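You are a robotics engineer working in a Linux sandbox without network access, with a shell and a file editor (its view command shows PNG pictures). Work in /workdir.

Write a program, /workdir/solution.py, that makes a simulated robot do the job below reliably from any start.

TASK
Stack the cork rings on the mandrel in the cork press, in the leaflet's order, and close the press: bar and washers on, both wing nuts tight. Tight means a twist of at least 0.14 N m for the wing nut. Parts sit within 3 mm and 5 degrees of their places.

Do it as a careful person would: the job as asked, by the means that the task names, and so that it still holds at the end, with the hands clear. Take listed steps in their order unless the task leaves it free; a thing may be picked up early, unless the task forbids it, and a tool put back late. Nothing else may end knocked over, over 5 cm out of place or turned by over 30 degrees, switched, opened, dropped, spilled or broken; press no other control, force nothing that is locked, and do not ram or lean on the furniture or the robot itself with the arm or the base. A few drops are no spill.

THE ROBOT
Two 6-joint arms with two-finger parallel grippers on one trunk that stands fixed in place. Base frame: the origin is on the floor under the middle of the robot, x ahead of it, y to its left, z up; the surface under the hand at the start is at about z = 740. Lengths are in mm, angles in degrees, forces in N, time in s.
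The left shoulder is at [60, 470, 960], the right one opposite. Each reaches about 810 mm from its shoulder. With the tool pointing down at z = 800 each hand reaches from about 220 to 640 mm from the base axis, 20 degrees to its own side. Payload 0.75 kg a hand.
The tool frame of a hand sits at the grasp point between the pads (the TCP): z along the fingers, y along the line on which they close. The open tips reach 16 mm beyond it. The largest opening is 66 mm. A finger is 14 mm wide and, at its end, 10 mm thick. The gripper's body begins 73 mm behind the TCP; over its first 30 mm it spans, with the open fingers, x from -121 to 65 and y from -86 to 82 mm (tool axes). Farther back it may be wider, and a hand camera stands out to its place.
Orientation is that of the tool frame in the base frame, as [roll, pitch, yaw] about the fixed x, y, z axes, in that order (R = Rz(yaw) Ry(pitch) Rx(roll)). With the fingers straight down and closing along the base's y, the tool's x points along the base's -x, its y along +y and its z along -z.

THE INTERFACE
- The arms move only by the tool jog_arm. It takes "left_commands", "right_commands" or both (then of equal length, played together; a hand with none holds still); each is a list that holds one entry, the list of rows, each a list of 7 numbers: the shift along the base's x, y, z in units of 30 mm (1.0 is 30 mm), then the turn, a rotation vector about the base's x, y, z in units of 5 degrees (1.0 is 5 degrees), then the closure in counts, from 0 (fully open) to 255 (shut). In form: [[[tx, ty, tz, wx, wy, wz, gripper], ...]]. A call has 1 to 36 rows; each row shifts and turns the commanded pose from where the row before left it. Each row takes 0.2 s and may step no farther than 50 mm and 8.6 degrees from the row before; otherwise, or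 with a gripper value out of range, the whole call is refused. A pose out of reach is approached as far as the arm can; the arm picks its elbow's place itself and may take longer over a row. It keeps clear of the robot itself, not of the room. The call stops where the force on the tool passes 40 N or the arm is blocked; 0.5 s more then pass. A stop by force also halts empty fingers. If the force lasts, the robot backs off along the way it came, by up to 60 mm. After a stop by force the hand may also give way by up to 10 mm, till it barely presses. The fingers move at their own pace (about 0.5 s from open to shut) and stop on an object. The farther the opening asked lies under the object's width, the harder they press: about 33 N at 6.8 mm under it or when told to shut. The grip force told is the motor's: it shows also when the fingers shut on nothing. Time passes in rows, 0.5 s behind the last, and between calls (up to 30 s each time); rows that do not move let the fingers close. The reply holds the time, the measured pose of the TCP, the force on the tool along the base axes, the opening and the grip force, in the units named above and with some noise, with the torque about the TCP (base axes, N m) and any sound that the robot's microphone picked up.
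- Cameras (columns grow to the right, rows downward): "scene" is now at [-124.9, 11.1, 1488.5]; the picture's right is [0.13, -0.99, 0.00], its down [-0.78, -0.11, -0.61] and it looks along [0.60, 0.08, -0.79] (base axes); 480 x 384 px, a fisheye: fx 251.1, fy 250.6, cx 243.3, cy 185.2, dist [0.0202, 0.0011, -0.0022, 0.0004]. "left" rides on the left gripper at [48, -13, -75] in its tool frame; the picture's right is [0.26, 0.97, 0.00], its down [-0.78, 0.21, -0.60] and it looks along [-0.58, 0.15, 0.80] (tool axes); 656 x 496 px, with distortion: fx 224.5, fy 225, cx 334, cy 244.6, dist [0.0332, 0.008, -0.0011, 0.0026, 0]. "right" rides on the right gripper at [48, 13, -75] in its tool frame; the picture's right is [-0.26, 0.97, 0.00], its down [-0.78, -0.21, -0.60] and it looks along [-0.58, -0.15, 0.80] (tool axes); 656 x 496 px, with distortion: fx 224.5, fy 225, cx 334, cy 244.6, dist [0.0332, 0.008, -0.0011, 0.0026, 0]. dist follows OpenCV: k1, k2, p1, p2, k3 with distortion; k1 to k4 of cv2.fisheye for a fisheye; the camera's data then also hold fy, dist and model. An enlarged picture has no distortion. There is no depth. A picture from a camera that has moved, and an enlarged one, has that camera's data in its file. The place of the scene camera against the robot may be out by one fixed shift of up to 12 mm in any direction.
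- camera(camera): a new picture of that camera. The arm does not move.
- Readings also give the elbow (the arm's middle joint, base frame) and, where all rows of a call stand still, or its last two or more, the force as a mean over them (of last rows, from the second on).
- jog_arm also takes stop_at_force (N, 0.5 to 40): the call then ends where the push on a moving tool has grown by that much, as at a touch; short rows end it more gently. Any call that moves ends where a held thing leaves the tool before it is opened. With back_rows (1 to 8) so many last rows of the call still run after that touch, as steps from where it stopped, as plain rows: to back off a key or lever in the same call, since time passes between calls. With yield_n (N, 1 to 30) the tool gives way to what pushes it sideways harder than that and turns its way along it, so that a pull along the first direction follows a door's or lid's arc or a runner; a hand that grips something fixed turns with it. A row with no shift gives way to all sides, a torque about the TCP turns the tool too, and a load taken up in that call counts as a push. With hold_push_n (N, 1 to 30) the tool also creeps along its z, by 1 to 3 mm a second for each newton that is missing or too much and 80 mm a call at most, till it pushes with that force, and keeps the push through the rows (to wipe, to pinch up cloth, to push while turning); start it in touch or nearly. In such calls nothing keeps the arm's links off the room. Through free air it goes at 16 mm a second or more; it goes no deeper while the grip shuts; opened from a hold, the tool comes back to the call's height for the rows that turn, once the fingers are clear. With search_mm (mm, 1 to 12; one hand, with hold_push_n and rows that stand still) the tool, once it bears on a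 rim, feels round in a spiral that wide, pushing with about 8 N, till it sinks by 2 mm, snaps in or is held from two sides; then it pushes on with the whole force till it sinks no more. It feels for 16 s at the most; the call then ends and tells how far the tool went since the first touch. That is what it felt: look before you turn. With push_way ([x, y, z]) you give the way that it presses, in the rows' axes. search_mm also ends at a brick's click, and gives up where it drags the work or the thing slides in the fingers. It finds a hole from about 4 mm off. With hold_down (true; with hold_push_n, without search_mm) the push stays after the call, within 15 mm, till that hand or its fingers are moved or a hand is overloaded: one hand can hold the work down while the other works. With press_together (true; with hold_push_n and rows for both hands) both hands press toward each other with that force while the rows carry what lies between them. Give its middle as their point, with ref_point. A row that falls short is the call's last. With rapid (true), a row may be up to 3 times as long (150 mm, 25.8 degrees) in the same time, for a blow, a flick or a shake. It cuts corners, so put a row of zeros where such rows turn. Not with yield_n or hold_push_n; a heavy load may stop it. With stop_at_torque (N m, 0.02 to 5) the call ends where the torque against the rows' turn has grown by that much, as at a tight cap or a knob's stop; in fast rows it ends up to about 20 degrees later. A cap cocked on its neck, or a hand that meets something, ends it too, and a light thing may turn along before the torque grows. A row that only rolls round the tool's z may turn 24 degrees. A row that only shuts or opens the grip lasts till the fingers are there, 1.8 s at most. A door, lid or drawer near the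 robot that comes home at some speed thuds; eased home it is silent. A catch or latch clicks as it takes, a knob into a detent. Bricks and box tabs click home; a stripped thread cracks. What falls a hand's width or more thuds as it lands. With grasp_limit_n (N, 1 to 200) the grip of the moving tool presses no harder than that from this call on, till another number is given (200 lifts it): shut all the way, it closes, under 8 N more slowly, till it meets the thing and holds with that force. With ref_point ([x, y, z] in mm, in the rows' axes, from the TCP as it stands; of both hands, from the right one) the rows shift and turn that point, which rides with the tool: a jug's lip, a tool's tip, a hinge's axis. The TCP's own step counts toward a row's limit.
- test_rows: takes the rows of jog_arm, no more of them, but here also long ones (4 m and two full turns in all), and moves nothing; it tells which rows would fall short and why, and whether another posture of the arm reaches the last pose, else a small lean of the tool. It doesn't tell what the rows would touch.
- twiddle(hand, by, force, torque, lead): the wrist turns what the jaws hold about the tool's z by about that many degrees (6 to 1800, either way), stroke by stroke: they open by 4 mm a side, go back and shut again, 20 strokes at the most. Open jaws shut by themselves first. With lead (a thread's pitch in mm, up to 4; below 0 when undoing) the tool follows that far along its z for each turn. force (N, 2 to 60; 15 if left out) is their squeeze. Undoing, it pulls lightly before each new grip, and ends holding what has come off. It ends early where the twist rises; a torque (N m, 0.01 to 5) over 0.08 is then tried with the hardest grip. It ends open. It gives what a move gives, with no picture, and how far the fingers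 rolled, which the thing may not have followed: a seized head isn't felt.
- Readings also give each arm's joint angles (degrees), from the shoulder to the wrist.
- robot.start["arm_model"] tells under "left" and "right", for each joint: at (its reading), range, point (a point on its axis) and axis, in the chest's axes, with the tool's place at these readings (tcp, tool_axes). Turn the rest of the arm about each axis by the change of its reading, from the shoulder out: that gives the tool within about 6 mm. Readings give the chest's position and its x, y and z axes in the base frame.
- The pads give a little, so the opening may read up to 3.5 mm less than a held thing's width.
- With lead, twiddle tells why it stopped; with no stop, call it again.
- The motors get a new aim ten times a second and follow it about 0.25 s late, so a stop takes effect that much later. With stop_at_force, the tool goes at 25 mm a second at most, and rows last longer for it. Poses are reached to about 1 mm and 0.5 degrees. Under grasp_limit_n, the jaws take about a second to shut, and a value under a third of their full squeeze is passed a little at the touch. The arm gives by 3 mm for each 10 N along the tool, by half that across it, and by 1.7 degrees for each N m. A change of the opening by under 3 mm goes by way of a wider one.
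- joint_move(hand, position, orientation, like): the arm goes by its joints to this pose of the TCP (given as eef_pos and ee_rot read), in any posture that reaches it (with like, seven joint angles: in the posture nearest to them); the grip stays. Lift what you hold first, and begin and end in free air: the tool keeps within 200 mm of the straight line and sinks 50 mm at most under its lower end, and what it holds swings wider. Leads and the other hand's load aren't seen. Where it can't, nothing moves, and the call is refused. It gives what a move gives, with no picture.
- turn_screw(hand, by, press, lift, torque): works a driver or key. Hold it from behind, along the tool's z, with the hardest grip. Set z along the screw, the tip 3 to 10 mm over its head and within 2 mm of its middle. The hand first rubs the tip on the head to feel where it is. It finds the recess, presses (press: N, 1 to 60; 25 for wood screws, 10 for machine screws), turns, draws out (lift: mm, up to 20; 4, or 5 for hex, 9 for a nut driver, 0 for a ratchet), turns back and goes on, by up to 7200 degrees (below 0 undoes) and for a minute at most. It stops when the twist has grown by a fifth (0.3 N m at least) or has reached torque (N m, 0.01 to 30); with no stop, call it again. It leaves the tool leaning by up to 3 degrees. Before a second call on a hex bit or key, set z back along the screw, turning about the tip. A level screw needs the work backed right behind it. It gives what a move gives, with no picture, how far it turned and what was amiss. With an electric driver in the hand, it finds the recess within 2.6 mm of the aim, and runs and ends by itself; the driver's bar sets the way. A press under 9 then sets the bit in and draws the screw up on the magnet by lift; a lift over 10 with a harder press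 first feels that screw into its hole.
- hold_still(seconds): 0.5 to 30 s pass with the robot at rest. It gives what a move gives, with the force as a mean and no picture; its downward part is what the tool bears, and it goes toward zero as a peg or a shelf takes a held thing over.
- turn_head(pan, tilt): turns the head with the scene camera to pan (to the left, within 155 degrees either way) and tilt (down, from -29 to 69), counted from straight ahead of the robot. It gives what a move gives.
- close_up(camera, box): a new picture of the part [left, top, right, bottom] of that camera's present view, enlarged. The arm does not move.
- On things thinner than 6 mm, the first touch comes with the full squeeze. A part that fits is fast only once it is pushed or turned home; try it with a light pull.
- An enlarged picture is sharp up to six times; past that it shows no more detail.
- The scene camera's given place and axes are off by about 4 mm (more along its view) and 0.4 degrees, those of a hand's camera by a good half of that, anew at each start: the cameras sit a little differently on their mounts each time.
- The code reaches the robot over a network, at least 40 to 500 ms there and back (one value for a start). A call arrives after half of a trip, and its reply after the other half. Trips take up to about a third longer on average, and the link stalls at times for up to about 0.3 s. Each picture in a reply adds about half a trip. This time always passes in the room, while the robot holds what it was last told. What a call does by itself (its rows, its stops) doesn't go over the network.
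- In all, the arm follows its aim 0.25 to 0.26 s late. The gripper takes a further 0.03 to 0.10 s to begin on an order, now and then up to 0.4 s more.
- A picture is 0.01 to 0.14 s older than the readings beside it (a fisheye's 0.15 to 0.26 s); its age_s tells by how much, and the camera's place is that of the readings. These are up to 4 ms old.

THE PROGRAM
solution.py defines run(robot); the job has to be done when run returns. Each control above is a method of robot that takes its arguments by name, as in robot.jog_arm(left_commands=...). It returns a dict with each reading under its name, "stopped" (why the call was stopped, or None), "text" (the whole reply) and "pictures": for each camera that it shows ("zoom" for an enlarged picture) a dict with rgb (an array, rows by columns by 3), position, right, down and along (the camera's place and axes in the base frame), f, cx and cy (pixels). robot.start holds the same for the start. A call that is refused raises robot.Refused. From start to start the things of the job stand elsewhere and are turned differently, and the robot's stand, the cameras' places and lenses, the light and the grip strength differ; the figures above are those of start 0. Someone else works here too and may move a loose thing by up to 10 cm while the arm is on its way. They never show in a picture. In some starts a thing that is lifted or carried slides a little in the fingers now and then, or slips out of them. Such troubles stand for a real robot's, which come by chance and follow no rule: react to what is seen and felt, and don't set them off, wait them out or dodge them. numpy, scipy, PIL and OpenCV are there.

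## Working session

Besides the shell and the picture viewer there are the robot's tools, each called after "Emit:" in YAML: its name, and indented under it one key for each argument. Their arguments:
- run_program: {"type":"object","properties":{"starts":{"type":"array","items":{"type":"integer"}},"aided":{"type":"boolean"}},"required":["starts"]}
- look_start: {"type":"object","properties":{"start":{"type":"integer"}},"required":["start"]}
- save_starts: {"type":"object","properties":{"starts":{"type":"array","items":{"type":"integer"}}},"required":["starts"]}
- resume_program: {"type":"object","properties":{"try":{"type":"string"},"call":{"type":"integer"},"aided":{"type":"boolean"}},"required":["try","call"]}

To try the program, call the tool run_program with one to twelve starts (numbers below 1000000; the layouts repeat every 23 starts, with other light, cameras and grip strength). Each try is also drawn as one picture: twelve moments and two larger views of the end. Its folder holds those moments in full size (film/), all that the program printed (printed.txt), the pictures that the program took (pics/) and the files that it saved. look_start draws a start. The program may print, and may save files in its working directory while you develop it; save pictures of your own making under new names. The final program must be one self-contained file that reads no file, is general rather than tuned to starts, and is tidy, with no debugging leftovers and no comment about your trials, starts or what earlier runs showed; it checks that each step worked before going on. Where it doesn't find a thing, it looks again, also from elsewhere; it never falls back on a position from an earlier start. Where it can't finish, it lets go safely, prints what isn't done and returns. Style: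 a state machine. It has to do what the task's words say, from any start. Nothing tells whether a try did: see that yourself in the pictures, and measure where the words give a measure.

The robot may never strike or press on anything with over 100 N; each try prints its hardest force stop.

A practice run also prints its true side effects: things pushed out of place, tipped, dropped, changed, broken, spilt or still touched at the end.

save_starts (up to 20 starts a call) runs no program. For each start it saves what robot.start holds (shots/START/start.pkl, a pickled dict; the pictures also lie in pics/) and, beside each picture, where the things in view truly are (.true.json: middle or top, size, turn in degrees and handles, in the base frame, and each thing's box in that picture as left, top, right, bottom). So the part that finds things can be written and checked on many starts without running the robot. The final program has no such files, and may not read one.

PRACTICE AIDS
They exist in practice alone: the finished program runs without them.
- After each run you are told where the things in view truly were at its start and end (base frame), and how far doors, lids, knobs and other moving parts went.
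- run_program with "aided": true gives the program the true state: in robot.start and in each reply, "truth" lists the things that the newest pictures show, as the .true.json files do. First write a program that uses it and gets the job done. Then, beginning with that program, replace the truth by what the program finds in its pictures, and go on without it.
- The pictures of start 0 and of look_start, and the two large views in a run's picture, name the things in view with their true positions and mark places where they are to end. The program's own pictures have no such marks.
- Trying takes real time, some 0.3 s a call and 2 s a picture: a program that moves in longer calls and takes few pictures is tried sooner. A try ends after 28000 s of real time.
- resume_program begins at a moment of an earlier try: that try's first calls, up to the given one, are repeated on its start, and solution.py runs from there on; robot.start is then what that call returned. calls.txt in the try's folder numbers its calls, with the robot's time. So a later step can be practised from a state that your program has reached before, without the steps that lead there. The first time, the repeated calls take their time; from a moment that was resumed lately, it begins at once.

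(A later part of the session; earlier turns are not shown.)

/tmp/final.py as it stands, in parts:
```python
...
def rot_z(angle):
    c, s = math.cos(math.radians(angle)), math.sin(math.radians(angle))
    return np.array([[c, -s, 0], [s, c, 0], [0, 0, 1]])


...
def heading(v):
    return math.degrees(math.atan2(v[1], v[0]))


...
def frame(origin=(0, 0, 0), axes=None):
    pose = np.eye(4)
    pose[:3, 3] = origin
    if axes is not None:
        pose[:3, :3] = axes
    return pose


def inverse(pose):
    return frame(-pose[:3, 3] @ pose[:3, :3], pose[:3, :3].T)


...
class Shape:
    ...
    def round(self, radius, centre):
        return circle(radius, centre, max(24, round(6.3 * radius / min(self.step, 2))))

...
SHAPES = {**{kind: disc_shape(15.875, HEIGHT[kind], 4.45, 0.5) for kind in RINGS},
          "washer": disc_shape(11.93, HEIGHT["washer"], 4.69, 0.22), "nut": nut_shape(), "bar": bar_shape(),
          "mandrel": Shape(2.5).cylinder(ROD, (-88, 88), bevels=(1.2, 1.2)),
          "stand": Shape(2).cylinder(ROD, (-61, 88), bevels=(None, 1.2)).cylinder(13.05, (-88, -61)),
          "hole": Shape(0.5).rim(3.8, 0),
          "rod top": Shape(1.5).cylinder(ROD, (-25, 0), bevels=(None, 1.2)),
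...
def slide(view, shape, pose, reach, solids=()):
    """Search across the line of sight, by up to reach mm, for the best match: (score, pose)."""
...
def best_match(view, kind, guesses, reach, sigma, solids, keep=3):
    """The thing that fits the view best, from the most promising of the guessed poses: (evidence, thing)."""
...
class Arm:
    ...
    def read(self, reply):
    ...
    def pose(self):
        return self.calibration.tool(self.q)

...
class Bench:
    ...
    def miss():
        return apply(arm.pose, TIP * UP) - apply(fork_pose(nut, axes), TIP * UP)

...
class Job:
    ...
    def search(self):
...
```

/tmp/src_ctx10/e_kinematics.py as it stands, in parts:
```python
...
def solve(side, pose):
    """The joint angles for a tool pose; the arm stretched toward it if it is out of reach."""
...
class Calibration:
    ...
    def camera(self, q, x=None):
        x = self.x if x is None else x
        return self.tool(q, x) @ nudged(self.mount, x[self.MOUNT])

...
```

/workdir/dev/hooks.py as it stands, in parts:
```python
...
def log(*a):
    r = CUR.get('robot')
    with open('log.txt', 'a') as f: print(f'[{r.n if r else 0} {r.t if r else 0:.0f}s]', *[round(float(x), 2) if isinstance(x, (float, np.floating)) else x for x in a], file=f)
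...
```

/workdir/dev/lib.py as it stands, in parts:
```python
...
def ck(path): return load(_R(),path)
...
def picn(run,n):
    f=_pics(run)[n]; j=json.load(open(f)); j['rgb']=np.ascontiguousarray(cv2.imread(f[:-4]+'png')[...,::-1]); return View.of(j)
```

View /workdir/pics/a.jpg

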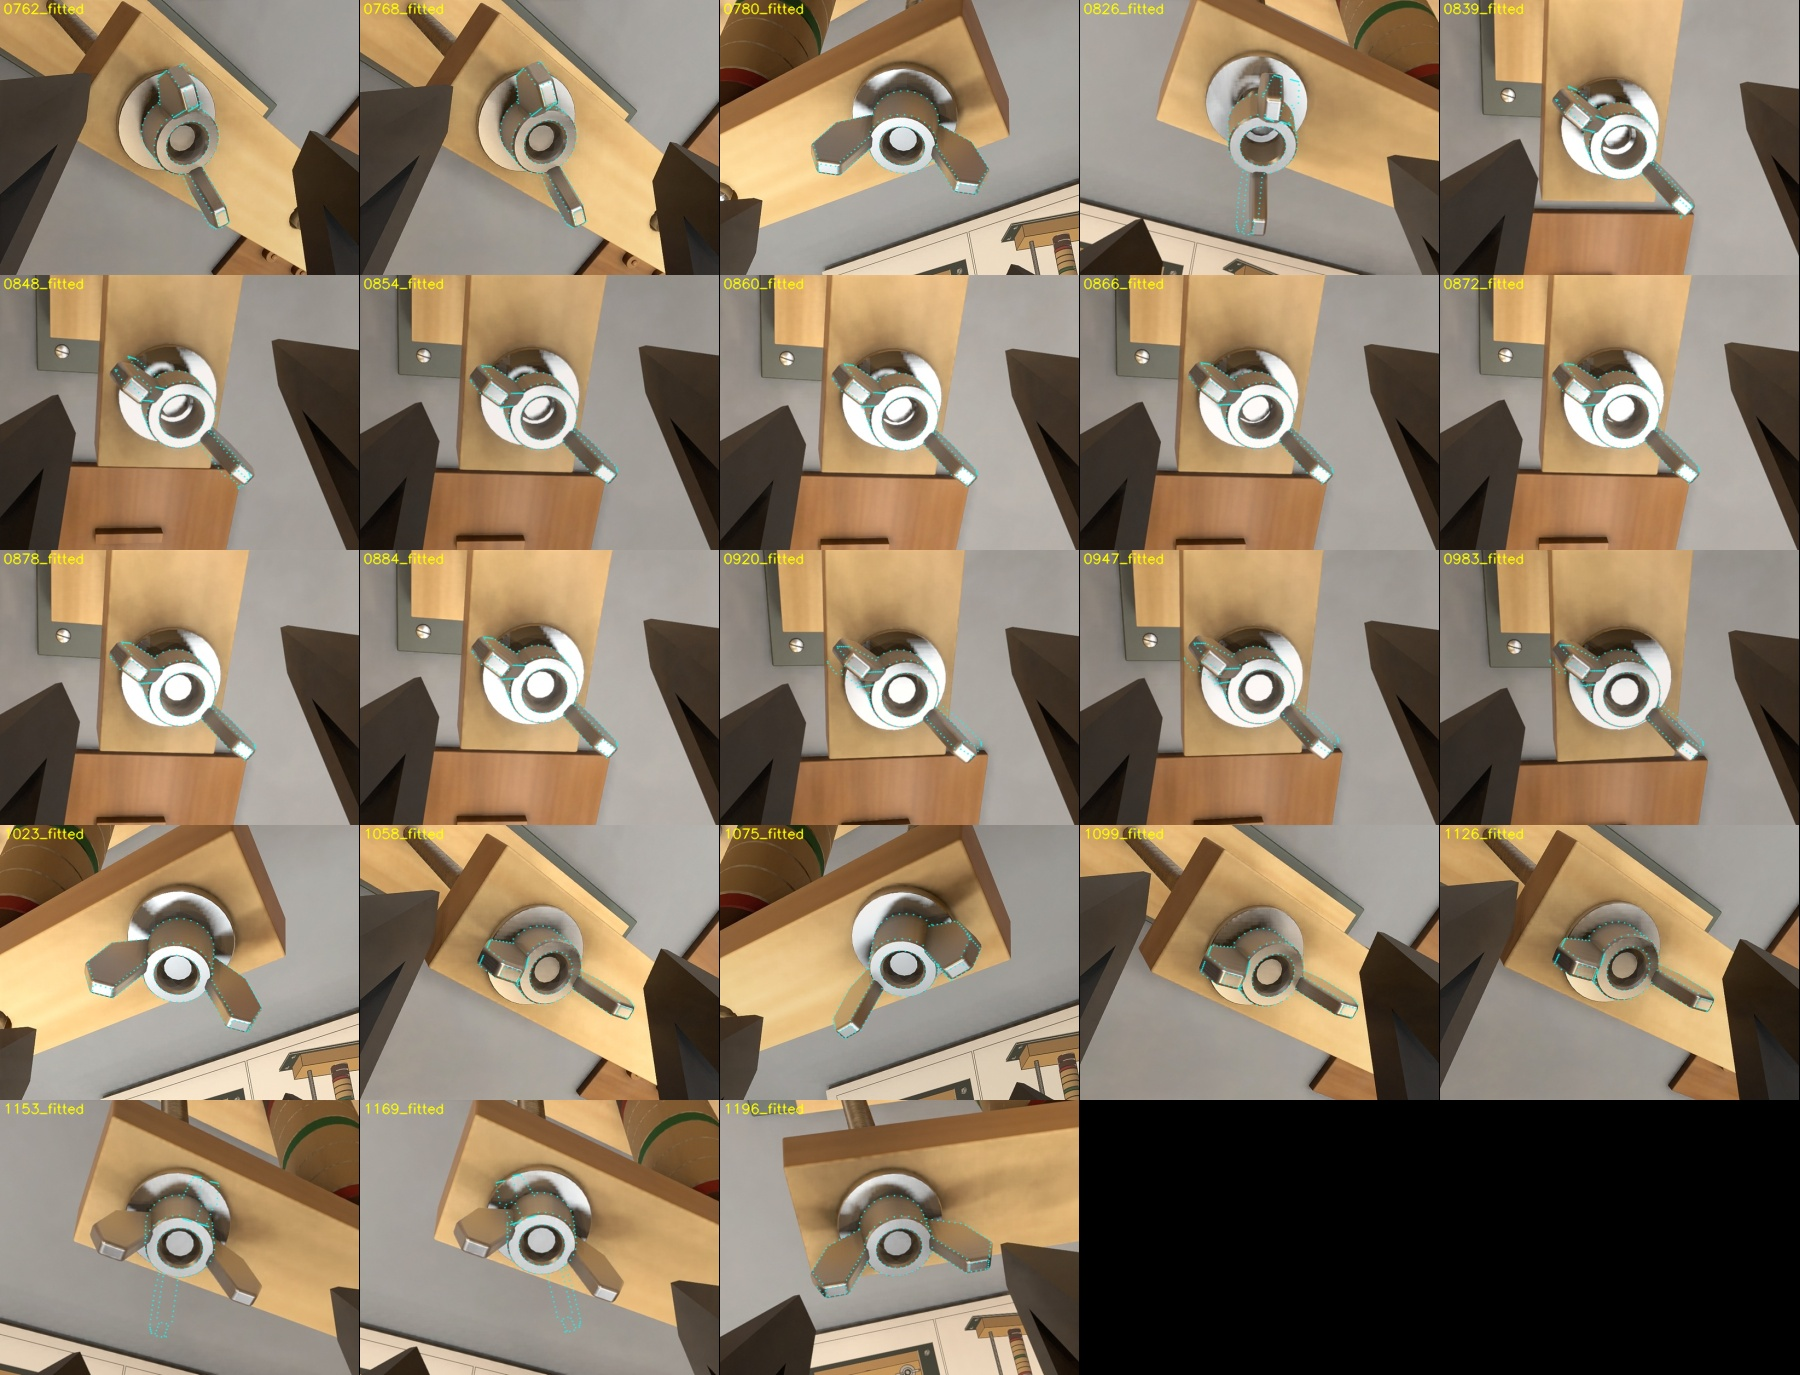

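```bash
cd /workdir; cat > dev/n1.py <<'EOF'
import glob, re, sys
for d in sorted(glob.glob('/workdir/runs/' + sys.argv[1] + '_start*')):
    try: L = open(d + '/log.txt').read().splitlines()
    except FileNotFoundError: continue
    ser = []
    out = []
    for l in L:
        m = re.search(r'\]\s+twist\s+(\S+)\s+(\S+)\s+(\S+)\s+(\S+)', l)
        if m: ser.append(tuple(map(float, m.groups()))); continue
        m = re.search(r'\] fork (\S+) \[(.*?)\] \[(.*?)\] (\S+)', l)
        if m: q = list(map(float, m[2].split())); miss = list(map(float, m[3].split())); tilt = 180 - q[1] - q[2] - q[4]; b = float(m[4])
        m = re.search(r'STROKE (\S+) gap (\S+) turned (\S+) (\S+) twist (\S+)', l)
        if m:
            y, gap, t, tot, tw = map(float, m.groups())
            if ser and max(s[1] for s in ser) > 0.2:
                k = next((i for i, s in enumerate(ser) if s[1] > 0.33), len(ser))
                out.append(f" t{tilt:2.0f} z{miss[2]:4.1f} g{gap:4.1f} {tot:4.0f}+{t:3.0f} q{ser[min(k, len(ser)-1)][0]:4.0f} " + ' '.join(f"{s[1]*100:.0f}/{s[3]-20:.1f}" for s in ser[max(k-1,0):k+7]))
            ser = []
    if out: print(d.split('/')[-1]); print('\n'.join(out))
EOF
python3 dev/n1.py '03[589]'; python3 dev/n1.py 040; grep -n "def best_match" -A32 src/*.py
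```

```text
035_start74
 t19 z 2.9 g-1.3 1884+ 77 q  12 29/0.6 34/0.8 32/0.8 71/2.0
 t 5 z 0.7 g-0.9 1925+ 67 q   7 27/1.1 53/1.6 73/1.8
 t19 z-0.5 g-1.1 1893+  9 q  19 33/2.2 68/3.1
035_start80
 t 2 z-1.5 g-0.5 1942+ 41 q -21 30/0.8 68/1.4
 t-0 z-0.5 g-0.3 1930+ 51 q -10 24/0.3 60/1.1 82/2.2
 t 3 z 1.4 g-2.1 1950+  9 q -23 12/0.2 40/1.5 53/1.8 81/1.8
038_start100
 t14 z 0.8 g-0.6 1940+ 93 q  20 27/1.1 50/1.5 60/2.2 69/3.4
 t 4 z 0.5 g-0.8 1936+ 57 q  -2 27/1.0 67/1.3
 t12 z-2.2 g-1.5 1947+  7 q  18 16/0.8 47/1.7 65/2.2
038_start104
 t16 z 2.2 g-0.9 1898+ 47 q  -5 25/1.0 46/1.1 61/2.0
 t10 z 0.3 g-0.5 1916+ 69 q  -3 29/1.1 41/1.3 57/2.0 76/2.4
 t17 z 0.5 g-0.7 1904+  7 q  -7 23/1.1 56/1.8 72/2.7
038_start93
 t11 z-1.4 g-1.5 1906+ 55 q  -2 25/2.1 55/2.1 67/2.7
 t 5 z-0.8 g-0.1 1931+135 q  73 29/1.1 55/1.8 72/2.4
 t11 z-0.1 g-2.2 1915+  9 q  -4 21/0.9 48/2.2 60/2.7 79/3.6
038_start98
 t 6 z 1.2 g-0.8 1935+ 69 q  10 26/0.7 37/0.8 52/1.5 77/2.3
 t 0 z-0.7 g-1.8 1927+ 75 q   7 21/0.5 34/0.5 32/0.7 55/1.5 76/1.9
 t 6 z 0.0 g-2.0 1945+  9 q  14 33/1.3 74/2.2
038_start99
 t12 z 0.7 g-0.8 1917+148 q  90 28/1.4 35/1.6 45/3.1 60/3.4
 t 3 z 0.1 g-1.4 1925+ 55 q  -8 25/0.7 50/1.4 70/1.8
 t12 z-1.2 g-0.7 1923+  6 q  88 8/0.4 34/0.6 62/2.1
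039_start101
 t17 z-1.1 g-1.2 1857+ 47 q  -4 30/1.2 46/1.3 66/1.9
 t 9 z-2.3 g-0.3 1893+119 q  64 28/0.9 34/1.0 48/1.4 76/1.3
 t17 z 1.0 g-1.1 1863+  6 q  -5 28/1.0 65/2.0
039_start102
 t 7 z 1.6 g-1.4 1909+ 48 q -11 27/1.2 51/1.9 71/2.2
 t 9 z 2.6 g-0.8 1909+137 q  82 24/1.6 69/1.4
 t 5 z 3.0 g-1.6 1916+  8 q -11 16/1.2 42/1.4 61/1.4
039_start105
 t 1 z-1.1 g-0.4 1930+ 57 q   4 31/0.7 39/1.0 60/1.3 87/1.1
 t 4 z-1.2 g-0.0 1927+ 35 q -15 26/0.8 52/0.8 68/1.4
 t 1 z-0.7 g-1.3 1937+  7 q   4 12/0.0 37/0.7 60/0.8
039_start106
 t10 z-0.0 g-1.2 1904+136 q  77 33/1.4 52/1.5 68/1.8
 t 4 z 0.4 g-0.4 1911+ 49 q -14 28/0.9 40/1.2 55/1.5 83/1.5
 t10 z 0.1 g-2.3 1913+  9 q  75 18/0.8 38/1.4 58/2.0 77/2.2
039_start107
 t 4 z 0.2 g 0.0 1912+ 73 q  15 31/0.6 63/2.0
 t10 z 1.3 g-0.2 1922+ 12 q 106 28/1.7 54/2.9 69/3.3
 t 2 z 1.4 g-0.8 1921+  9 q  13 17/0.1 39/1.4 53/1.5 88/1.5
039_start110
 t13 z 0.1 g-1.1 1900+ 47 q  -5 30/0.9 55/1.8 78/2.3
 t15 z-0.4 g-0.6 1866+ 57 q  -8 25/1.3 36/1.5 33/1.7 37/1.8 35/1.8 66/2.6
 t13 z-0.7 g-1.0 1907+  7 q  -5 19/0.5 48/1.7 69/2.5
040_start109
 t13 z-1.9 g 0.0 1955+191 q 123 25/3.7
 t 4 z 1.7 g-0.4 1934+ 60 q  -3 32/1.1 43/1.6 61/2.2
 t13 z-0.6 g-0.4 1995+ 40 q  91 25/1.2 39/2.8 12/2.1 19/2.7 18/3.1 17/3.5 21/3.6 19/3.7
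 t13 z 0.2 g-0.1 2006+ 11 q  87 18/1.0 37/2.4 50/3.3 51/4.5 61/5.1
 t 4 z-1.0 g-0.5 1943+  9 q  -4 5/0.8 37/1.4 52/1.9 76/2.2
040_start112
 t16 z 0.6 g-0.8 1884+ 66 q   5 31/1.4 36/1.3 37/1.4 37/1.4 38/1.6 46/1.7 65/2.4
 t 4 z 0.7 g-2.0 1906+ 57 q  -0 28/1.3 37/1.2 56/1.9 74/2.7
 t16 z 0.5 g-1.4 1892+  9 q  13 15/1.0 40/2.1 56/2.7 76/3.0
040_start113
 t 5 z-1.0 g-0.8 1929+ 68 q  10 30/0.9 47/1.5 66/1.9
 t17 z 1.2 g-0.8 1851+ 57 q -14 23/0.3 36/0.4 26/0.3 31/0.4 32/0.7 54/1.1 77/1.6
 t 4 z-0.5 g-0.2 1939+  7 q  10 31/1.0 59/2.3 90/2.2
040_start114
 t26 z-0.4 g-1.0 1785+ 58 q -17 31/0.2 34/-0.5 40/-0.5 44/-0.5 36/-0.5 47/-0.6 44/-0.6 45/-0.6
 t17 z 0.7 g-0.8 1899+ 62 q  -2 29/1.2 39/1.2 52/1.6 68/2.4
 t26 z 0.1 g-0.2 1955+170 q  83 31/1.3 35/1.7 47/2.2 20/1.2 15/1.1 8/1.5 4/0.7 9/-0.5
 t25 z 0.2 g-0.8 1998+ 43 q 125 13/-0.4
 t26 z-0.2 g 0.2 2039+ 41 q  85 25/1.0 40/2.0 58/2.8 36/2.9 31/2.8 53/3.0 52/3.1 43/3.1
 t26 z 0.0 g 0.4 2042+  3 q  85 32/1.0 55/2.8 77/3.1
 t16 z-2.4 g-2.2 1902+  3 q  16 41/4.3 56/4.4 57/4.4 56/4.7 54/4.7 55/4.8 58/4.9
 t16 z 1.0 g-2.3 1907+  5 q  -5 19/0.3 47/1.4 53/2.1 66/2.8
040_start119
 t15 z-0.2 g-0.4 1862+ 49 q  -1 29/1.4 63/2.3
 t25 z-0.8 g-0.5 1925+ 98 q  -2 33/0.6 37/0.8 45/0.9 24/0.5 21/0.7 18/0.6 27/0.6 26/1.0
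 t24 z-3.2 g 0.2 1994+ 69 q  -6 33/2.3 40/3.0 41/3.1 45/3.2 37/4.1 34/3.9 40/4.3 41/4.4
 t15 z 2.4 g-0.8 1869+  7 q  -3 24/1.1 56/1.7 76/1.9
040_start94
 t15 z-0.2 g-1.3 1894+ 53 q  -5 31/0.9 43/0.6 53/1.0 63/1.9
 t10 z-0.8 g-0.9 1911+ 60 q  -1 29/1.7 46/2.2 61/2.8
 t16 z-0.3 g-2.3 1903+  9 q  -8 17/1.0 43/1.9 55/2.6 37/1.8 57/2.2 70/2.6
src/d_survey.py:74:def best_match(view, kind, guesses, reach, sigma, solids, keep=3):
src/d_survey.py-75-    """The thing that fits the view best, from the most promising of the guessed poses: (evidence, thing)."""
src/d_survey.py-76-    shape, found = SHAPES[kind], []
src/d_survey.py-77-    bottom = max(apply(pose, shape.solids[0].corners)[:, 2].min() for pose in guesses)
src/d_survey.py-78-    solids = [solid for solid in solids if solid.high[2] > bottom + 3]
src/d_survey.py-79-    widths = (8, 5, 3, 2, 1.5) if view.scale(guesses[0][:3, 3]) * shape.step > 4 else (4, 3, 2, 1.5)
src/d_survey.py-80-    slid = sorted((slide(view, shape, pose, reach, solids) for pose in guesses), key=lambda s: -s[0])
src/d_survey.py-81-    for _, pose in slid[:keep]:
src/d_survey.py-82-        fit, pose = fit_pose([view], shape, pose, sigma, widths, solids)
src/d_survey.py-83-        trust = 0.4 + 1.2 * fit.count / max(len(view.outline(shape, pose, border=-1e4)[0]), 1)
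src/d_survey.py-84-        if kind == "washer":
src/d_survey.py-85-            trust = min(trust, 0.3 + 2 * abs(unit(pose[:3, 3] - view.eye) @ pose[:3, 2]))
src/d_survey.py-86-        found.append((fit.evidence, Thing(kind, pose, fit.score * min(1, trust))))
src/d_survey.py-87-    return max(found, key=lambda f: f[0])
src/d_survey.py-88-
src/d_survey.py-89-
src/d_survey.py-90-def recognise(view, kind, centre, reach, solids, depth=3):
src/d_survey.py-91-    """Fit a small part near that centre, trying the rarer attitudes only if it fits badly."""
src/d_survey.py-92-    evidence, best = -np.inf, None
src/d_survey.py-93-    for rank, lot in enumerate(attitudes(kind)):
src/d_survey.py-94-        lean = 8 if rank else 2
src/d_survey.py-95-        match = best_match(view, kind, [frame(centre + 3 * bool(rank) * UP, axes) for axes in lot], reach,
src/d_survey.py-96-                           [depth + 1, depth + 1, depth, lean, lean, 8], solids)
src/d_survey.py-97-        if match[0] > evidence + 0.05 * abs(match[0]):
src/d_survey.py-98-            evidence, best = match
src/d_survey.py-99-        if best.score > (0.55 if kind == "nut" else 0.7):
src/d_survey.py-100-            break
src/d_survey.py-101-    return upright(best)
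src/d_survey.py-102-
src/d_survey.py-103-
src/d_survey.py-104-def upright(thing):
src/d_survey.py-105-    """The same thing with its axis pointing up, if it is alike from both ends."""
src/d_survey.py-106-    if thing.kind == "nut" or thing.pose[2, 2] >= 0:
```

```bash
cd /workdir; cat dev/lib.py; cat src/c_view.py; ls runs/040_start114/ck | tail -8; sed -n 1,60p src/e_kinematics.py
```

```text
import glob, pickle, sys, time, json
for _f in sorted(glob.glob('/workdir/src/[a-y]_*.py')):
    exec(compile(open(_f).read(), _f, 'exec'), globals())
from util import montage, lastrun
np.set_printoptions(precision=2, suppress=True, linewidth=200)
def overlay(view, pts, box=None, k=2, cols=((0,255,255),(255,0,255),(0,255,0),(255,255,0)), gamma=1.0):
    im = view.rgb
    if box is None: box = (0, 0, im.shape[1], im.shape[0])
    box = [int(b) for b in box]
    M = np.float32([[k,0,-box[0]*k+(k-1)/2],[0,k,-box[1]*k+(k-1)/2]])
    im = cv2.warpAffine(im, M, (int((box[2]-box[0])*k), int((box[3]-box[1])*k)), flags=cv2.INTER_CUBIC)
    im = (255*(np.clip(im,0,255)/255.)**gamma).astype(np.uint8)
    for i, P in enumerate(pts):
        for u in (np.asarray(P).reshape(-1,2)-box[:2])*k+(k-1)/2:
            if np.abs(u).max()<1e4: cv2.circle(im, tuple(np.round(u*8).astype(int)), 6, cols[i%len(cols)], -1, cv2.LINE_AA, 3)
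    return im
exec(open('/workdir/dev/hooks.py').read())
class _R: start={}
def ck(path): return load(_R(),path)
def pic(path):
    f=sorted(glob.glob('/workdir/runs/'+path+'*.json'))[-1]; j=json.load(open(f)); j['rgb']=cv2.imread(f[:-4]+'png')[...,::-1]; return View.of(j)
def log(*a): print(*a)
@cache
def _pics(run):
    calls=[int(l.split()[0]) for l in open(f'/workdir/runs/{run}/calls.txt') if l.split()[-1] in ('camera','close_up')]
    F=sorted((f for f in glob.glob(f'/workdir/runs/{run}/pics/*.json') if not os.path.basename(f).startswith('000')),key=lambda f:int(os.path.basename(f).split('_')[0]))
    return dict(zip(calls[::-1],F[::-1])) if len(calls)>len(F) else dict(zip(calls,F))
def picn(run,n):
    f=_pics(run)[n]; j=json.load(open(f)); j['rgb']=np.ascontiguousarray(cv2.imread(f[:-4]+'png')[...,::-1]); return View.of(j)
# ---------------------------------------------------------------------------------------------
# Pictures, and fitting shapes to their edges.
# ---------------------------------------------------------------------------------------------

class View:
    """A picture with its camera's pose (x right, y down, z along) and lens."""

    def __init__(self, rgb, pose, focal, centre, distortion=None, fisheye=False):
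        self.rgb, self.pose = rgb, pose
        self.focal, self.centre = np.asarray(focal, float), np.asarray(centre, float)
        self.distortion, self.fisheye = distortion, fisheye
        self.blinds = []

    @classmethod
    def of(cls, picture):
        u, _, v = np.linalg.svd(np.array([picture["right"], picture["down"], picture["along"]]).T)
        return cls(np.ascontiguousarray(picture["rgb"], np.uint8), frame(picture["position"], u @ v),
                   (picture["f"], picture.get("fy", picture["f"])), (picture["cx"], picture["cy"]),
                   picture.get("dist"), picture.get("model") == "fisheye")

    @property
    def eye(self):
        return self.pose[:3, 3]

    def pixel(self, local):
        """The pixels of points given in the camera's frame."""
        xy = np.clip(local[..., :2] / np.maximum(local[..., 2:], 1e-3), -30, 30)
        if self.distortion is not None:
            k, r2 = self.distortion, (xy * xy).sum(-1, keepdims=True)
            if self.fisheye:
                r = np.sqrt(r2) + 1e-9
                t = np.arctan(r)
                xy = xy / r * t * np.polyval([k[3], k[2], k[1], k[0], 1], t * t)
            else:
                r2, a, b = np.minimum(r2, 4), xy[..., :1], xy[..., 1:]
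                xy = xy * (1 + k[0] * r2 + k[1] * r2 ** 2) + (r2 < 4) * np.concatenate(
                    [2 * k[2] * a * b + k[3] * (r2 + 2 * a * a), k[2] * (r2 + 2 * b * b) + 2 * k[3] * a * b], -1)
        return xy * self.focal + self.centre

    def project(self, points):
        return self.pixel((np.asarray(points, float) - self.eye) @ self.pose[:3, :3])

    def ray(self, pixels):
        pixels = np.asarray(pixels, float)
        local = np.concatenate([(pixels - self.centre) / self.focal, np.ones_like(pixels[..., :1])], -1)
        for _ in range(0 if self.distortion is None else 25):
            local[..., :2] += 0.7 * (pixels - self.pixel(local)) / self.focal
        return unit(local) @ self.pose[:3, :3].T

    def hit(self, pixels, z):
        """Where the rays of these pixels meet the level z."""
        ray = self.ray(pixels)
        return self.eye + ray * (z - self.eye[2]) / ray[..., 2:]

    def scale(self, point):
        """Pixels to a millimetre at that point."""
        return self.focal[0] / max((point - self.eye) @ self.pose[:3, 2], 10)

    def margin(self, pixels):
        rows, columns = self.rgb.shape[:2]
        return np.minimum(pixels, np.array([columns - 1, rows - 1]) - pixels).min(-1)

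    def shows(self, point, radius, solids):
        """Whether the picture holds the table round that point, with nothing standing in front of it."""
        around = point + circle(radius, 0 * UP, 8)[:, 0]
        return (self.margin(self.project(around)).min() > 0 and np.linalg.norm(point - self.eye) < 380
                and not any(solid.hides(self.eye, around).any() for solid in self.blinds)
                and not any(solid.hides(self.eye, point[None])[0] and not solid.holds(point) for solid in solids))

    @staticmethod
    def sample(image, pixels):
        grid = np.atleast_2d(pixels).astype(np.float32).reshape(-1, np.atleast_2d(pixels).shape[-2], 2)
        values = cv2.remap(image, grid, None, cv2.INTER_LINEAR, borderMode=cv2.BORDER_REPLICATE)
        return values.reshape(np.shape(pixels)[:-1] + image.shape[2:])

    @cached_property
    def tone(self):
        tone = cv2.LUT(self.rgb, np.log(np.arange(256, dtype=np.float32) + 25))
        return cv2.GaussianBlur(tone, (0, 0), 0.7, dst=tone)

    @cached_property
    def grain(self):
        """The edges' strength and direction, as a vector at twice their normal's angle."""
        grain = np.zeros((*self.rgb.shape[:2], 2), np.float32)
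        for top in range(0, len(grain), 128):
            start = max(top - 1, 0)
            gx, gy = (cv2.Sobel(self.tone[start:top + 129], cv2.CV_32F, k, 1 - k, scale=1 / 8)[top - start:][:128]
                      for k in (1, 0))
            xx, xy, yy = (np.einsum("ijk,ijk->ij", a, b) / 3 for a, b in ((gx, gx), (gx, gy), (gy, gy)))
            grain[top:top + 128] = np.dstack([xx - yy, 2 * xy]) / (xx + yy + 0.02 * np.sqrt(xx + yy) + 1e-9)[..., None]
        return grain

    def outline(self, shape, pose, solids=(), border=2):
        """The shape's edge samples in sight: own points, pixels and normals in the picture."""
        eye = apply(inverse(pose), self.eye)
        edges = shape.edges(eye)
        points = apply(pose, edges[:, 0])
        pixels = self.project(points)
        keep = np.flatnonzero(self.margin(pixels) > border)
        for solid in shape.solids:
            keep = keep[~solid.hides(eye, edges[keep, 0])]
        if len(keep):
            middle = points[keep].mean(0)
            toward, reach = unit(middle - self.eye), np.linalg.norm(points[keep] - middle, axis=1).max()
            for solid in (*solids, *self.blinds):
                if np.linalg.norm(np.cross(solid.middle - self.eye, toward)) < solid.radius + reach:
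                    keep = keep[~solid.hides(self.eye, points[keep])]
        tangents = unit(self.project(apply(pose, edges[keep, 0] + 0.1 * edges[keep, 1])) - pixels[keep])
        return edges[keep, 0], pixels[keep], tangents[:, ::-1] * [-1, 1]

    def nearest_edges(self, pixels, normals, width):
        """For each sample, the offset of the best edge along its normal, and that edge's worth."""
        offsets = np.arange(-np.ceil(width) - 1, np.ceil(width) + 1.01, 0.5)
        line = pixels[:, None] + offsets[None, :, None] * normals[:, None]
        along = (normals[:, ::-1] * [1, -1])[:, None]
        profile = sum(self.sample(self.tone, line + k * along) for k in (-1.5, 0, 1.5)) / 3
        slope = np.sqrt(((profile[:, 2:] - profile[:, :-2]) ** 2).mean(2))
        left, here, right = slope[:, :-2], slope[:, 1:-1], slope[:, 2:]
        offsets = offsets[2:-2]
        merit = (here >= right) * (here > left) * here / (here + 0.03) * np.exp(-0.7 * (offsets / width) ** 2)
        best = np.arange(len(pixels)), merit.argmax(1)
        bend = np.minimum(left[best] - 2 * here[best] + right[best], -1e-9)
        shift = np.clip(0.25 * (left[best] - right[best]) / bend, -0.3, 0.3)
        return offsets[best[1]] + shift, (merit[best] > 0) * here[best] ** 2 / (here[best] ** 2 + 0.012 ** 2)

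    def votes(self, pixels, normals, reach):
        """How well an outline matches the picture's edges at each shift of up to reach pixels."""
        size = 2 * reach + 1
        low = np.round(pixels.min(0)).astype(int) - reach
        high = np.round(pixels.max(0)).astype(int) + reach + 1
        patch = cv2.warpAffine(self.grain, np.float32([[1, 0, -low[0]], [0, 1, -low[1]]]),
                               tuple(map(int, high - low)), flags=cv2.INTER_NEAREST)
        even, odd = cv2.split(patch)
        total = np.zeros((size, size), np.float32)
        for (u, v), (a, b) in zip(np.round(pixels).astype(int) - low - reach, normals):
            window = np.s_[v:v + size, u:u + size]
            total += cv2.max(cv2.addWeighted(even[window], a * a - b * b, odd[window], 2 * a * b, 0), 0)
        return total / len(pixels)


def slide(view, shape, pose, reach, solids=()):
    """Search across the line of sight, by up to reach mm, for the best match: (score, pose)."""
    centre = pose[:3, 3]
    reach = int(min(reach * view.scale(centre), 250)) + 1
    _, pixels, normals = view.outline(shape, pose, solids, border=-reach / 2)
    if len(pixels) < 12:
        return 0.0, pose
    stride = len(pixels) // 150 + 1
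    votes = view.votes(pixels[::stride], normals[::stride], reach)
    _, score, _, peak = cv2.minMaxLoc(cv2.GaussianBlur(votes, (0, 0), 0.8))
    ray = view.ray(view.project(centre) + peak - reach)
    return score, frame(view.eye + ray * np.linalg.norm(centre - view.eye), pose[:3, :3])


def distinctness(pixels, normals, spacing):
    """For each edge sample, one over the number of samples that fall on the same bit of edge."""
    a, b = KDTree(pixels).query_pairs(max(0.4 * spacing, 1.5), output_type="ndarray").T
    same = np.abs(((pixels[a] - pixels[b]) * normals[a]).sum(1)) < 2
    return 1 / (1 + np.bincount(np.r_[a[same], b[same]], minlength=len(pixels)))


@dataclass
class Fit:
    x: np.ndarray            # the parameters found
    score: float             # the share of the edge samples that lie on an edge
    count: int               # the number of samples in sight
    evidence: float          # grows with the length of distinct edges explained
    information: np.ndarray  # the inverse covariance that the picture alone gives


def snap(items, place, sigma, widths=(5, 3, 2, 1.5), solids=()):
    """Fit parameters x, of prior spread sigma, so that each (view, shape) at place(x) meets its edges."""
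    sigma = np.maximum(np.asarray(sigma, float), 1e-4)
    x = np.zeros(len(sigma))
    for width in widths:
        seen = [view.outline(shape, pose, solids) for (view, shape), pose in zip(items, place(x))]
        live = [k for k, (points, _, _) in enumerate(seen) if len(points)]
        if sum(len(seen[k][0]) for k in live) < 10:
            return Fit(x, 0.0, 0, 0.0, np.zeros((len(x), len(x))))
        offset, worth = map(np.concatenate, zip(*(items[k][0].nearest_edges(*seen[k][1:], width) for k in live)))

        def travel(y):
            poses = place(y)
            return np.concatenate([((items[k][0].project(apply(poses[k], seen[k][0])) - seen[k][1])
                                    * seen[k][2]).sum(1) for k in live])

        slope = jacobian(travel, x, np.full(len(x), 0.01))[1]
        start, miss = x, offset
        for strictness in (0.7, 0.5, 0.4, 0.3, 0.3):
            weight = worth / (1 + (miss / (width * strictness)) ** 2) ** 2 / 0.5 ** 2
            information = slope.T @ (slope * weight[:, None])
            x = x + np.linalg.solve(information + np.diag(sigma ** -2), slope.T @ (weight * miss) - x / sigma ** 2)
            miss = offset - slope @ (x - start)
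    met = worth * np.exp(-(miss / 0.8) ** 2)
    share = np.concatenate([distinctness(*seen[k][1:], items[k][1].step * items[k][0].scale(place(x)[k][:3, 3]))
                            for k in live])
    return Fit(x, met @ share / share.sum(), len(miss), (met - 0.25) @ share, information)


def fit_pose(views, shape, pose, sigma, widths=(5, 3, 2, 1.5), solids=()):
    """Refine one thing's pose in these views: (fit, pose)."""
    fit = snap([(view, shape) for view in views], lambda x: [nudged(pose, x)] * len(views), sigma, widths, solids)
    return fit, nudged(pose, fit.x)


0773_TIGHTEN.pkl
0817_TIGHTEN.pkl
1014_TIGHTEN.pkl
1063_TIGHTEN.pkl
1068_TIGHTEN.pkl
1144_TIGHTEN.pkl
1163_TIGHTEN.pkl
1222_FINISH.pkl
# ---------------------------------------------------------------------------------------------
# The arm's kinematics, and how its true pose differs from its readings.
# ---------------------------------------------------------------------------------------------

SIDES = {"left": 1, "right": -1}
UPPER_ARM, FOREARM, HAND = np.array([59.55, 0, 300]), 300.0, 199.7
JOINT_LOW, JOINT_HIGH = np.array([-100, -95, 26, -160, 15, -165]), np.array([100, 68, 170, 160, 118, 165])


def shoulder(side):
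    return np.array([60.0, 470.0 * SIDES[side], 960.0])


def links(side, q):
    """The frames of the upper arm, the forearm and the tool at the joint angles q."""
    upper = frame(shoulder(side), rot_z(q[0]) @ rot_y(q[1]))
    fore = upper @ frame(UPPER_ARM, rot_y(q[2]) @ rot_z(q[3]))
    return upper, fore, fore @ frame(FOREARM * UP, rot_y(q[4]) @ rot_z(q[5])) @ frame(HAND * UP)


def forward(side, q):
    return links(side, q)[2]


def solve(side, pose):
    """The joint angles for a tool pose; the arm stretched toward it if it is out of reach."""
    wrist = pose[:3, 3] - HAND * pose[:3, 2] - shoulder(side)
    a, d = np.linalg.norm(UPPER_ARM), np.linalg.norm(wrist)
    lean = angle_between(wrist, UP)
    inner, outer = (math.degrees(math.acos(max(-1, min(1, (u * u + d * d - v * v) / (2 * u * d)))))
                    for u, v in ((a, FOREARM), (FOREARM, a)))
    pitch = lean - inner - angle_between(UPPER_ARM, UP)
    hand = (rot_z(heading(wrist)) @ rot_y(lean + outer)).T @ pose[:3, :3]
    return np.array([heading(wrist), pitch, lean + outer - pitch, heading(hand[:, 2]),
                     angle_between(hand[:, 2], UP), heading([-hand[2, 0], hand[2, 1]])])


def strain(q, leeway=0):
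    """What a posture costs: near zero when it is easy, infinite beyond the joints' ranges."""
    slack = np.minimum(q - JOINT_LOW, JOINT_HIGH - q) + leeway
    if slack.min() < 0:
        return np.inf
    return np.exp(-slack / 8).sum() + 2 * np.exp(-slack[2] / 12) + (q[3] / 150) ** 2 + (q[5] / 220) ** 2


def pointing(azimuth, tilt):
    """Tool axes that point down and, by tilt, toward the azimuth, with the hand's camera trailing."""
    return rot_z(azimuth) @ rot_y(180 - tilt)


class Calibration:
    """A Kalman filter for where one hand and its camera truly are, given the arm's readings."""

    OFFSET, SAG, BASE, MOUNT, LOCAL = (slice(6 * k, 6 * k + 6) for k in range(5))
    SPREAD = np.array([3, 3, 3, 3, 3, 3, 0.01, 0.6, 0.8, 2, 2, 2, 12, 12, 8, 0.2, 0.2, 0.01,
                       2.5, 2.5, 2.5, 0.22, 0.22, 0.22, 0.6, 0.6, 0.6, 0.15, 0.15, 0.15])
    PICTURE_NOISE = np.diag([0.4, 0.4, 0.4, 0.1, 0.1, 0.1]) ** 2

    def __init__(self, side, mount):
        self.side, self.mount = side, mount
```

```bash
cd /workdir/dev; export OMP_NUM_THREADS=1 OPENBLAS_NUM_THREADS=1; sed -n 60,110p ../src/e_kinematics.py; cat > n2.py <<'EOF'
from lib import *
job = ck('040_start114/ck/1163*'); arm = job.arms[1]
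print(job.windings[0].nut.place, job.windings[0].nut.pose[:3,2])
for n in (1153, 1169, 1196):
    v = picn('040_start114', n)
    q = solve('right', v.pose @ inverse(arm.calibration.mount)); v.pose = arm.calibration.camera(q)
    part = job.windings[0].nut
    guesses = [part.pose @ frame(axes=rot_z(yaw)) for yaw in range(0, 180, 10)]
    sl = [slide(v, SHAPES['nut'], g, 6) for g in guesses]
    print(n, [(round(heading(p[:3,0])%180), round(s,2)) for s, p in sl])
    for keep in (6, 18):
        t = time.time(); e, f = best_match(v, 'nut', guesses, 6, [2,2,2,2,2,8], (), keep)
        print(keep, round(e,1), round(f.score,2), round(heading(f.pose[:3,0])%180), f.place, round(time.time()-t,2))
EOF
python3 n2.py; grep -h "fitted nut" ../runs/0{38,39,40}_start*/log.txt | awk '{print $5}' | sort -n | awk '{a[NR]=$1} END{print NR; for(i=1;i<=30;i++) printf "%s ", a[i]; print a[int(NR*.1)], a[int(NR*.25)], a[int(NR/2)]}'
```

```text
        self.side, self.mount = side, mount
        self.x, self.covariance = np.zeros(30), np.diag(self.SPREAD ** 2)
        self.posture = np.zeros(6)

    def weight_torques(self, q):
        upper, fore, tool = links(self.side, q)
        wrist = apply(fore, FOREARM * UP)
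        pitch_axis = (tool[:3, :3] @ rot_z(-q[5]))[:, 1]
        joints = [(upper[:3, 3], upper[:3, 1]), (fore[:3, 3], upper[:3, 1]),
                  (wrist, fore[:3, 2]), (wrist, pitch_axis), (wrist, tool[:3, 2])]
        masses = [(apply(tool, [-20, 0, -110]), 0.7), ((fore[:3, 3] + wrist) / 2, 0.6),
                  (apply(upper, UPPER_ARM / 2), 0.8)]
        return np.array([0] + [sum(0.0098 * mass * (axis[1] * (place - point)[0] - axis[0] * (place - point)[1])
                                   for place, mass in masses[:count])
                               for (point, axis), count in zip(joints, (3, 2, 1, 1, 1))])

    def tool(self, q, x=None):
        """The true tool pose at the joint readings q."""
        x = self.x if x is None else x
        pose = forward(self.side, q + x[self.OFFSET] + x[self.SAG] * self.weight_torques(q))
        base = frame(shoulder(self.side))
        return nudged(nudged(base, x[self.BASE]) @ inverse(base) @ pose, x[self.LOCAL] * self.kinship(q))

    def camera(self, q, x=None):
        x = self.x if x is None else x
        return self.tool(q, x) @ nudged(self.mount, x[self.MOUNT])

    def joints(self, pose, rounds=4):
        """The joint readings at which the tool truly has that pose."""
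        q = solve(self.side, pose)
        for _ in range(rounds):
            q = solve(self.side, nudged(forward(self.side, q), difference(pose, self.tool(q))))
        return q

    def kinship(self, q):
        """How much of the small error that was last seen still holds at the posture q."""
        return np.exp(-np.sum(((q - self.posture) / 45) ** 2))

    def expect(self, q):
        """Move on to the posture q: the camera's slope by the parameters and its pose's covariance."""
        kept = np.ones(30)
        kept[self.LOCAL], self.posture = min(self.kinship(q), 0.97), q
        self.x = self.x * kept
        self.covariance = self.covariance * np.outer(kept, kept) + np.diag((1 - kept ** 2) * self.SPREAD ** 2)
        camera = self.camera(q)
        slope = jacobian(lambda x: difference(self.camera(q, x), camera), self.x, np.full(30, 0.01))[1]
        return slope, slope @ self.covariance @ slope.T + self.PICTURE_NOISE

    def learn(self, slope, miss, noise):
        gain = self.covariance @ slope.T @ np.linalg.inv(slope @ self.covariance @ slope.T + noise)
        self.x = self.x + gain @ miss
[524.56 -83.43 922.92] [ 0.01 -0.    1.  ]
1153 [(5, 0.36), (15, 0.39), (25, 0.32), (35, 0.4), (45, 0.36), (55, 0.33), (65, 0.32), (75, 0.34), (85, 0.37), (95, 0.38), (105, 0.35), (115, 0.29), (125, 0.29), (135, 0.31), (145, 0.32), (155, 0.32), (165, 0.33), (175, 0.35)]
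6 64.7 0.64 90 [526.41 -83.14 922.43] 2.07
18 64.7 0.64 90 [526.41 -83.14 922.43] 1.33
1169 [(5, 0.37), (15, 0.38), (25, 0.36), (35, 0.39), (45, 0.37), (55, 0.34), (65, 0.32), (75, 0.34), (85, 0.39), (95, 0.4), (105, 0.34), (115, 0.3), (125, 0.3), (135, 0.31), (145, 0.31), (155, 0.29), (165, 0.31), (175, 0.33)]
6 65.1 0.64 90 [525.92 -83.03 921.9 ] 1.68
18 65.1 0.64 90 [525.92 -83.03 921.9 ] 1.61
1196 [(5, 0.33), (15, 0.34), (25, 0.37), (35, 0.35), (45, 0.35), (55, 0.31), (65, 0.32), (75, 0.34), (85, 0.39), (95, 0.38), (105, 0.33), (115, 0.3), (125, 0.3), (135, 0.32), (145, 0.32), (155, 0.35), (165, 0.34), (175, 0.35)]
6 65.9 0.65 90 [525.91 -83.96 923.42] 0.95
18 65.9 0.65 90 [525.91 -83.96 923.42] 1.13
469
0.36 0.41 0.42 0.44 0.45 0.45 0.46 0.46 0.46 0.46 0.46 0.46 0.46 0.46 0.47 0.47 0.47 0.48 0.48 0.48 0.48 0.48 0.49 0.49 0.49 0.49 0.49 0.49 0.49 0.49 0.51 0.59 0.65
```

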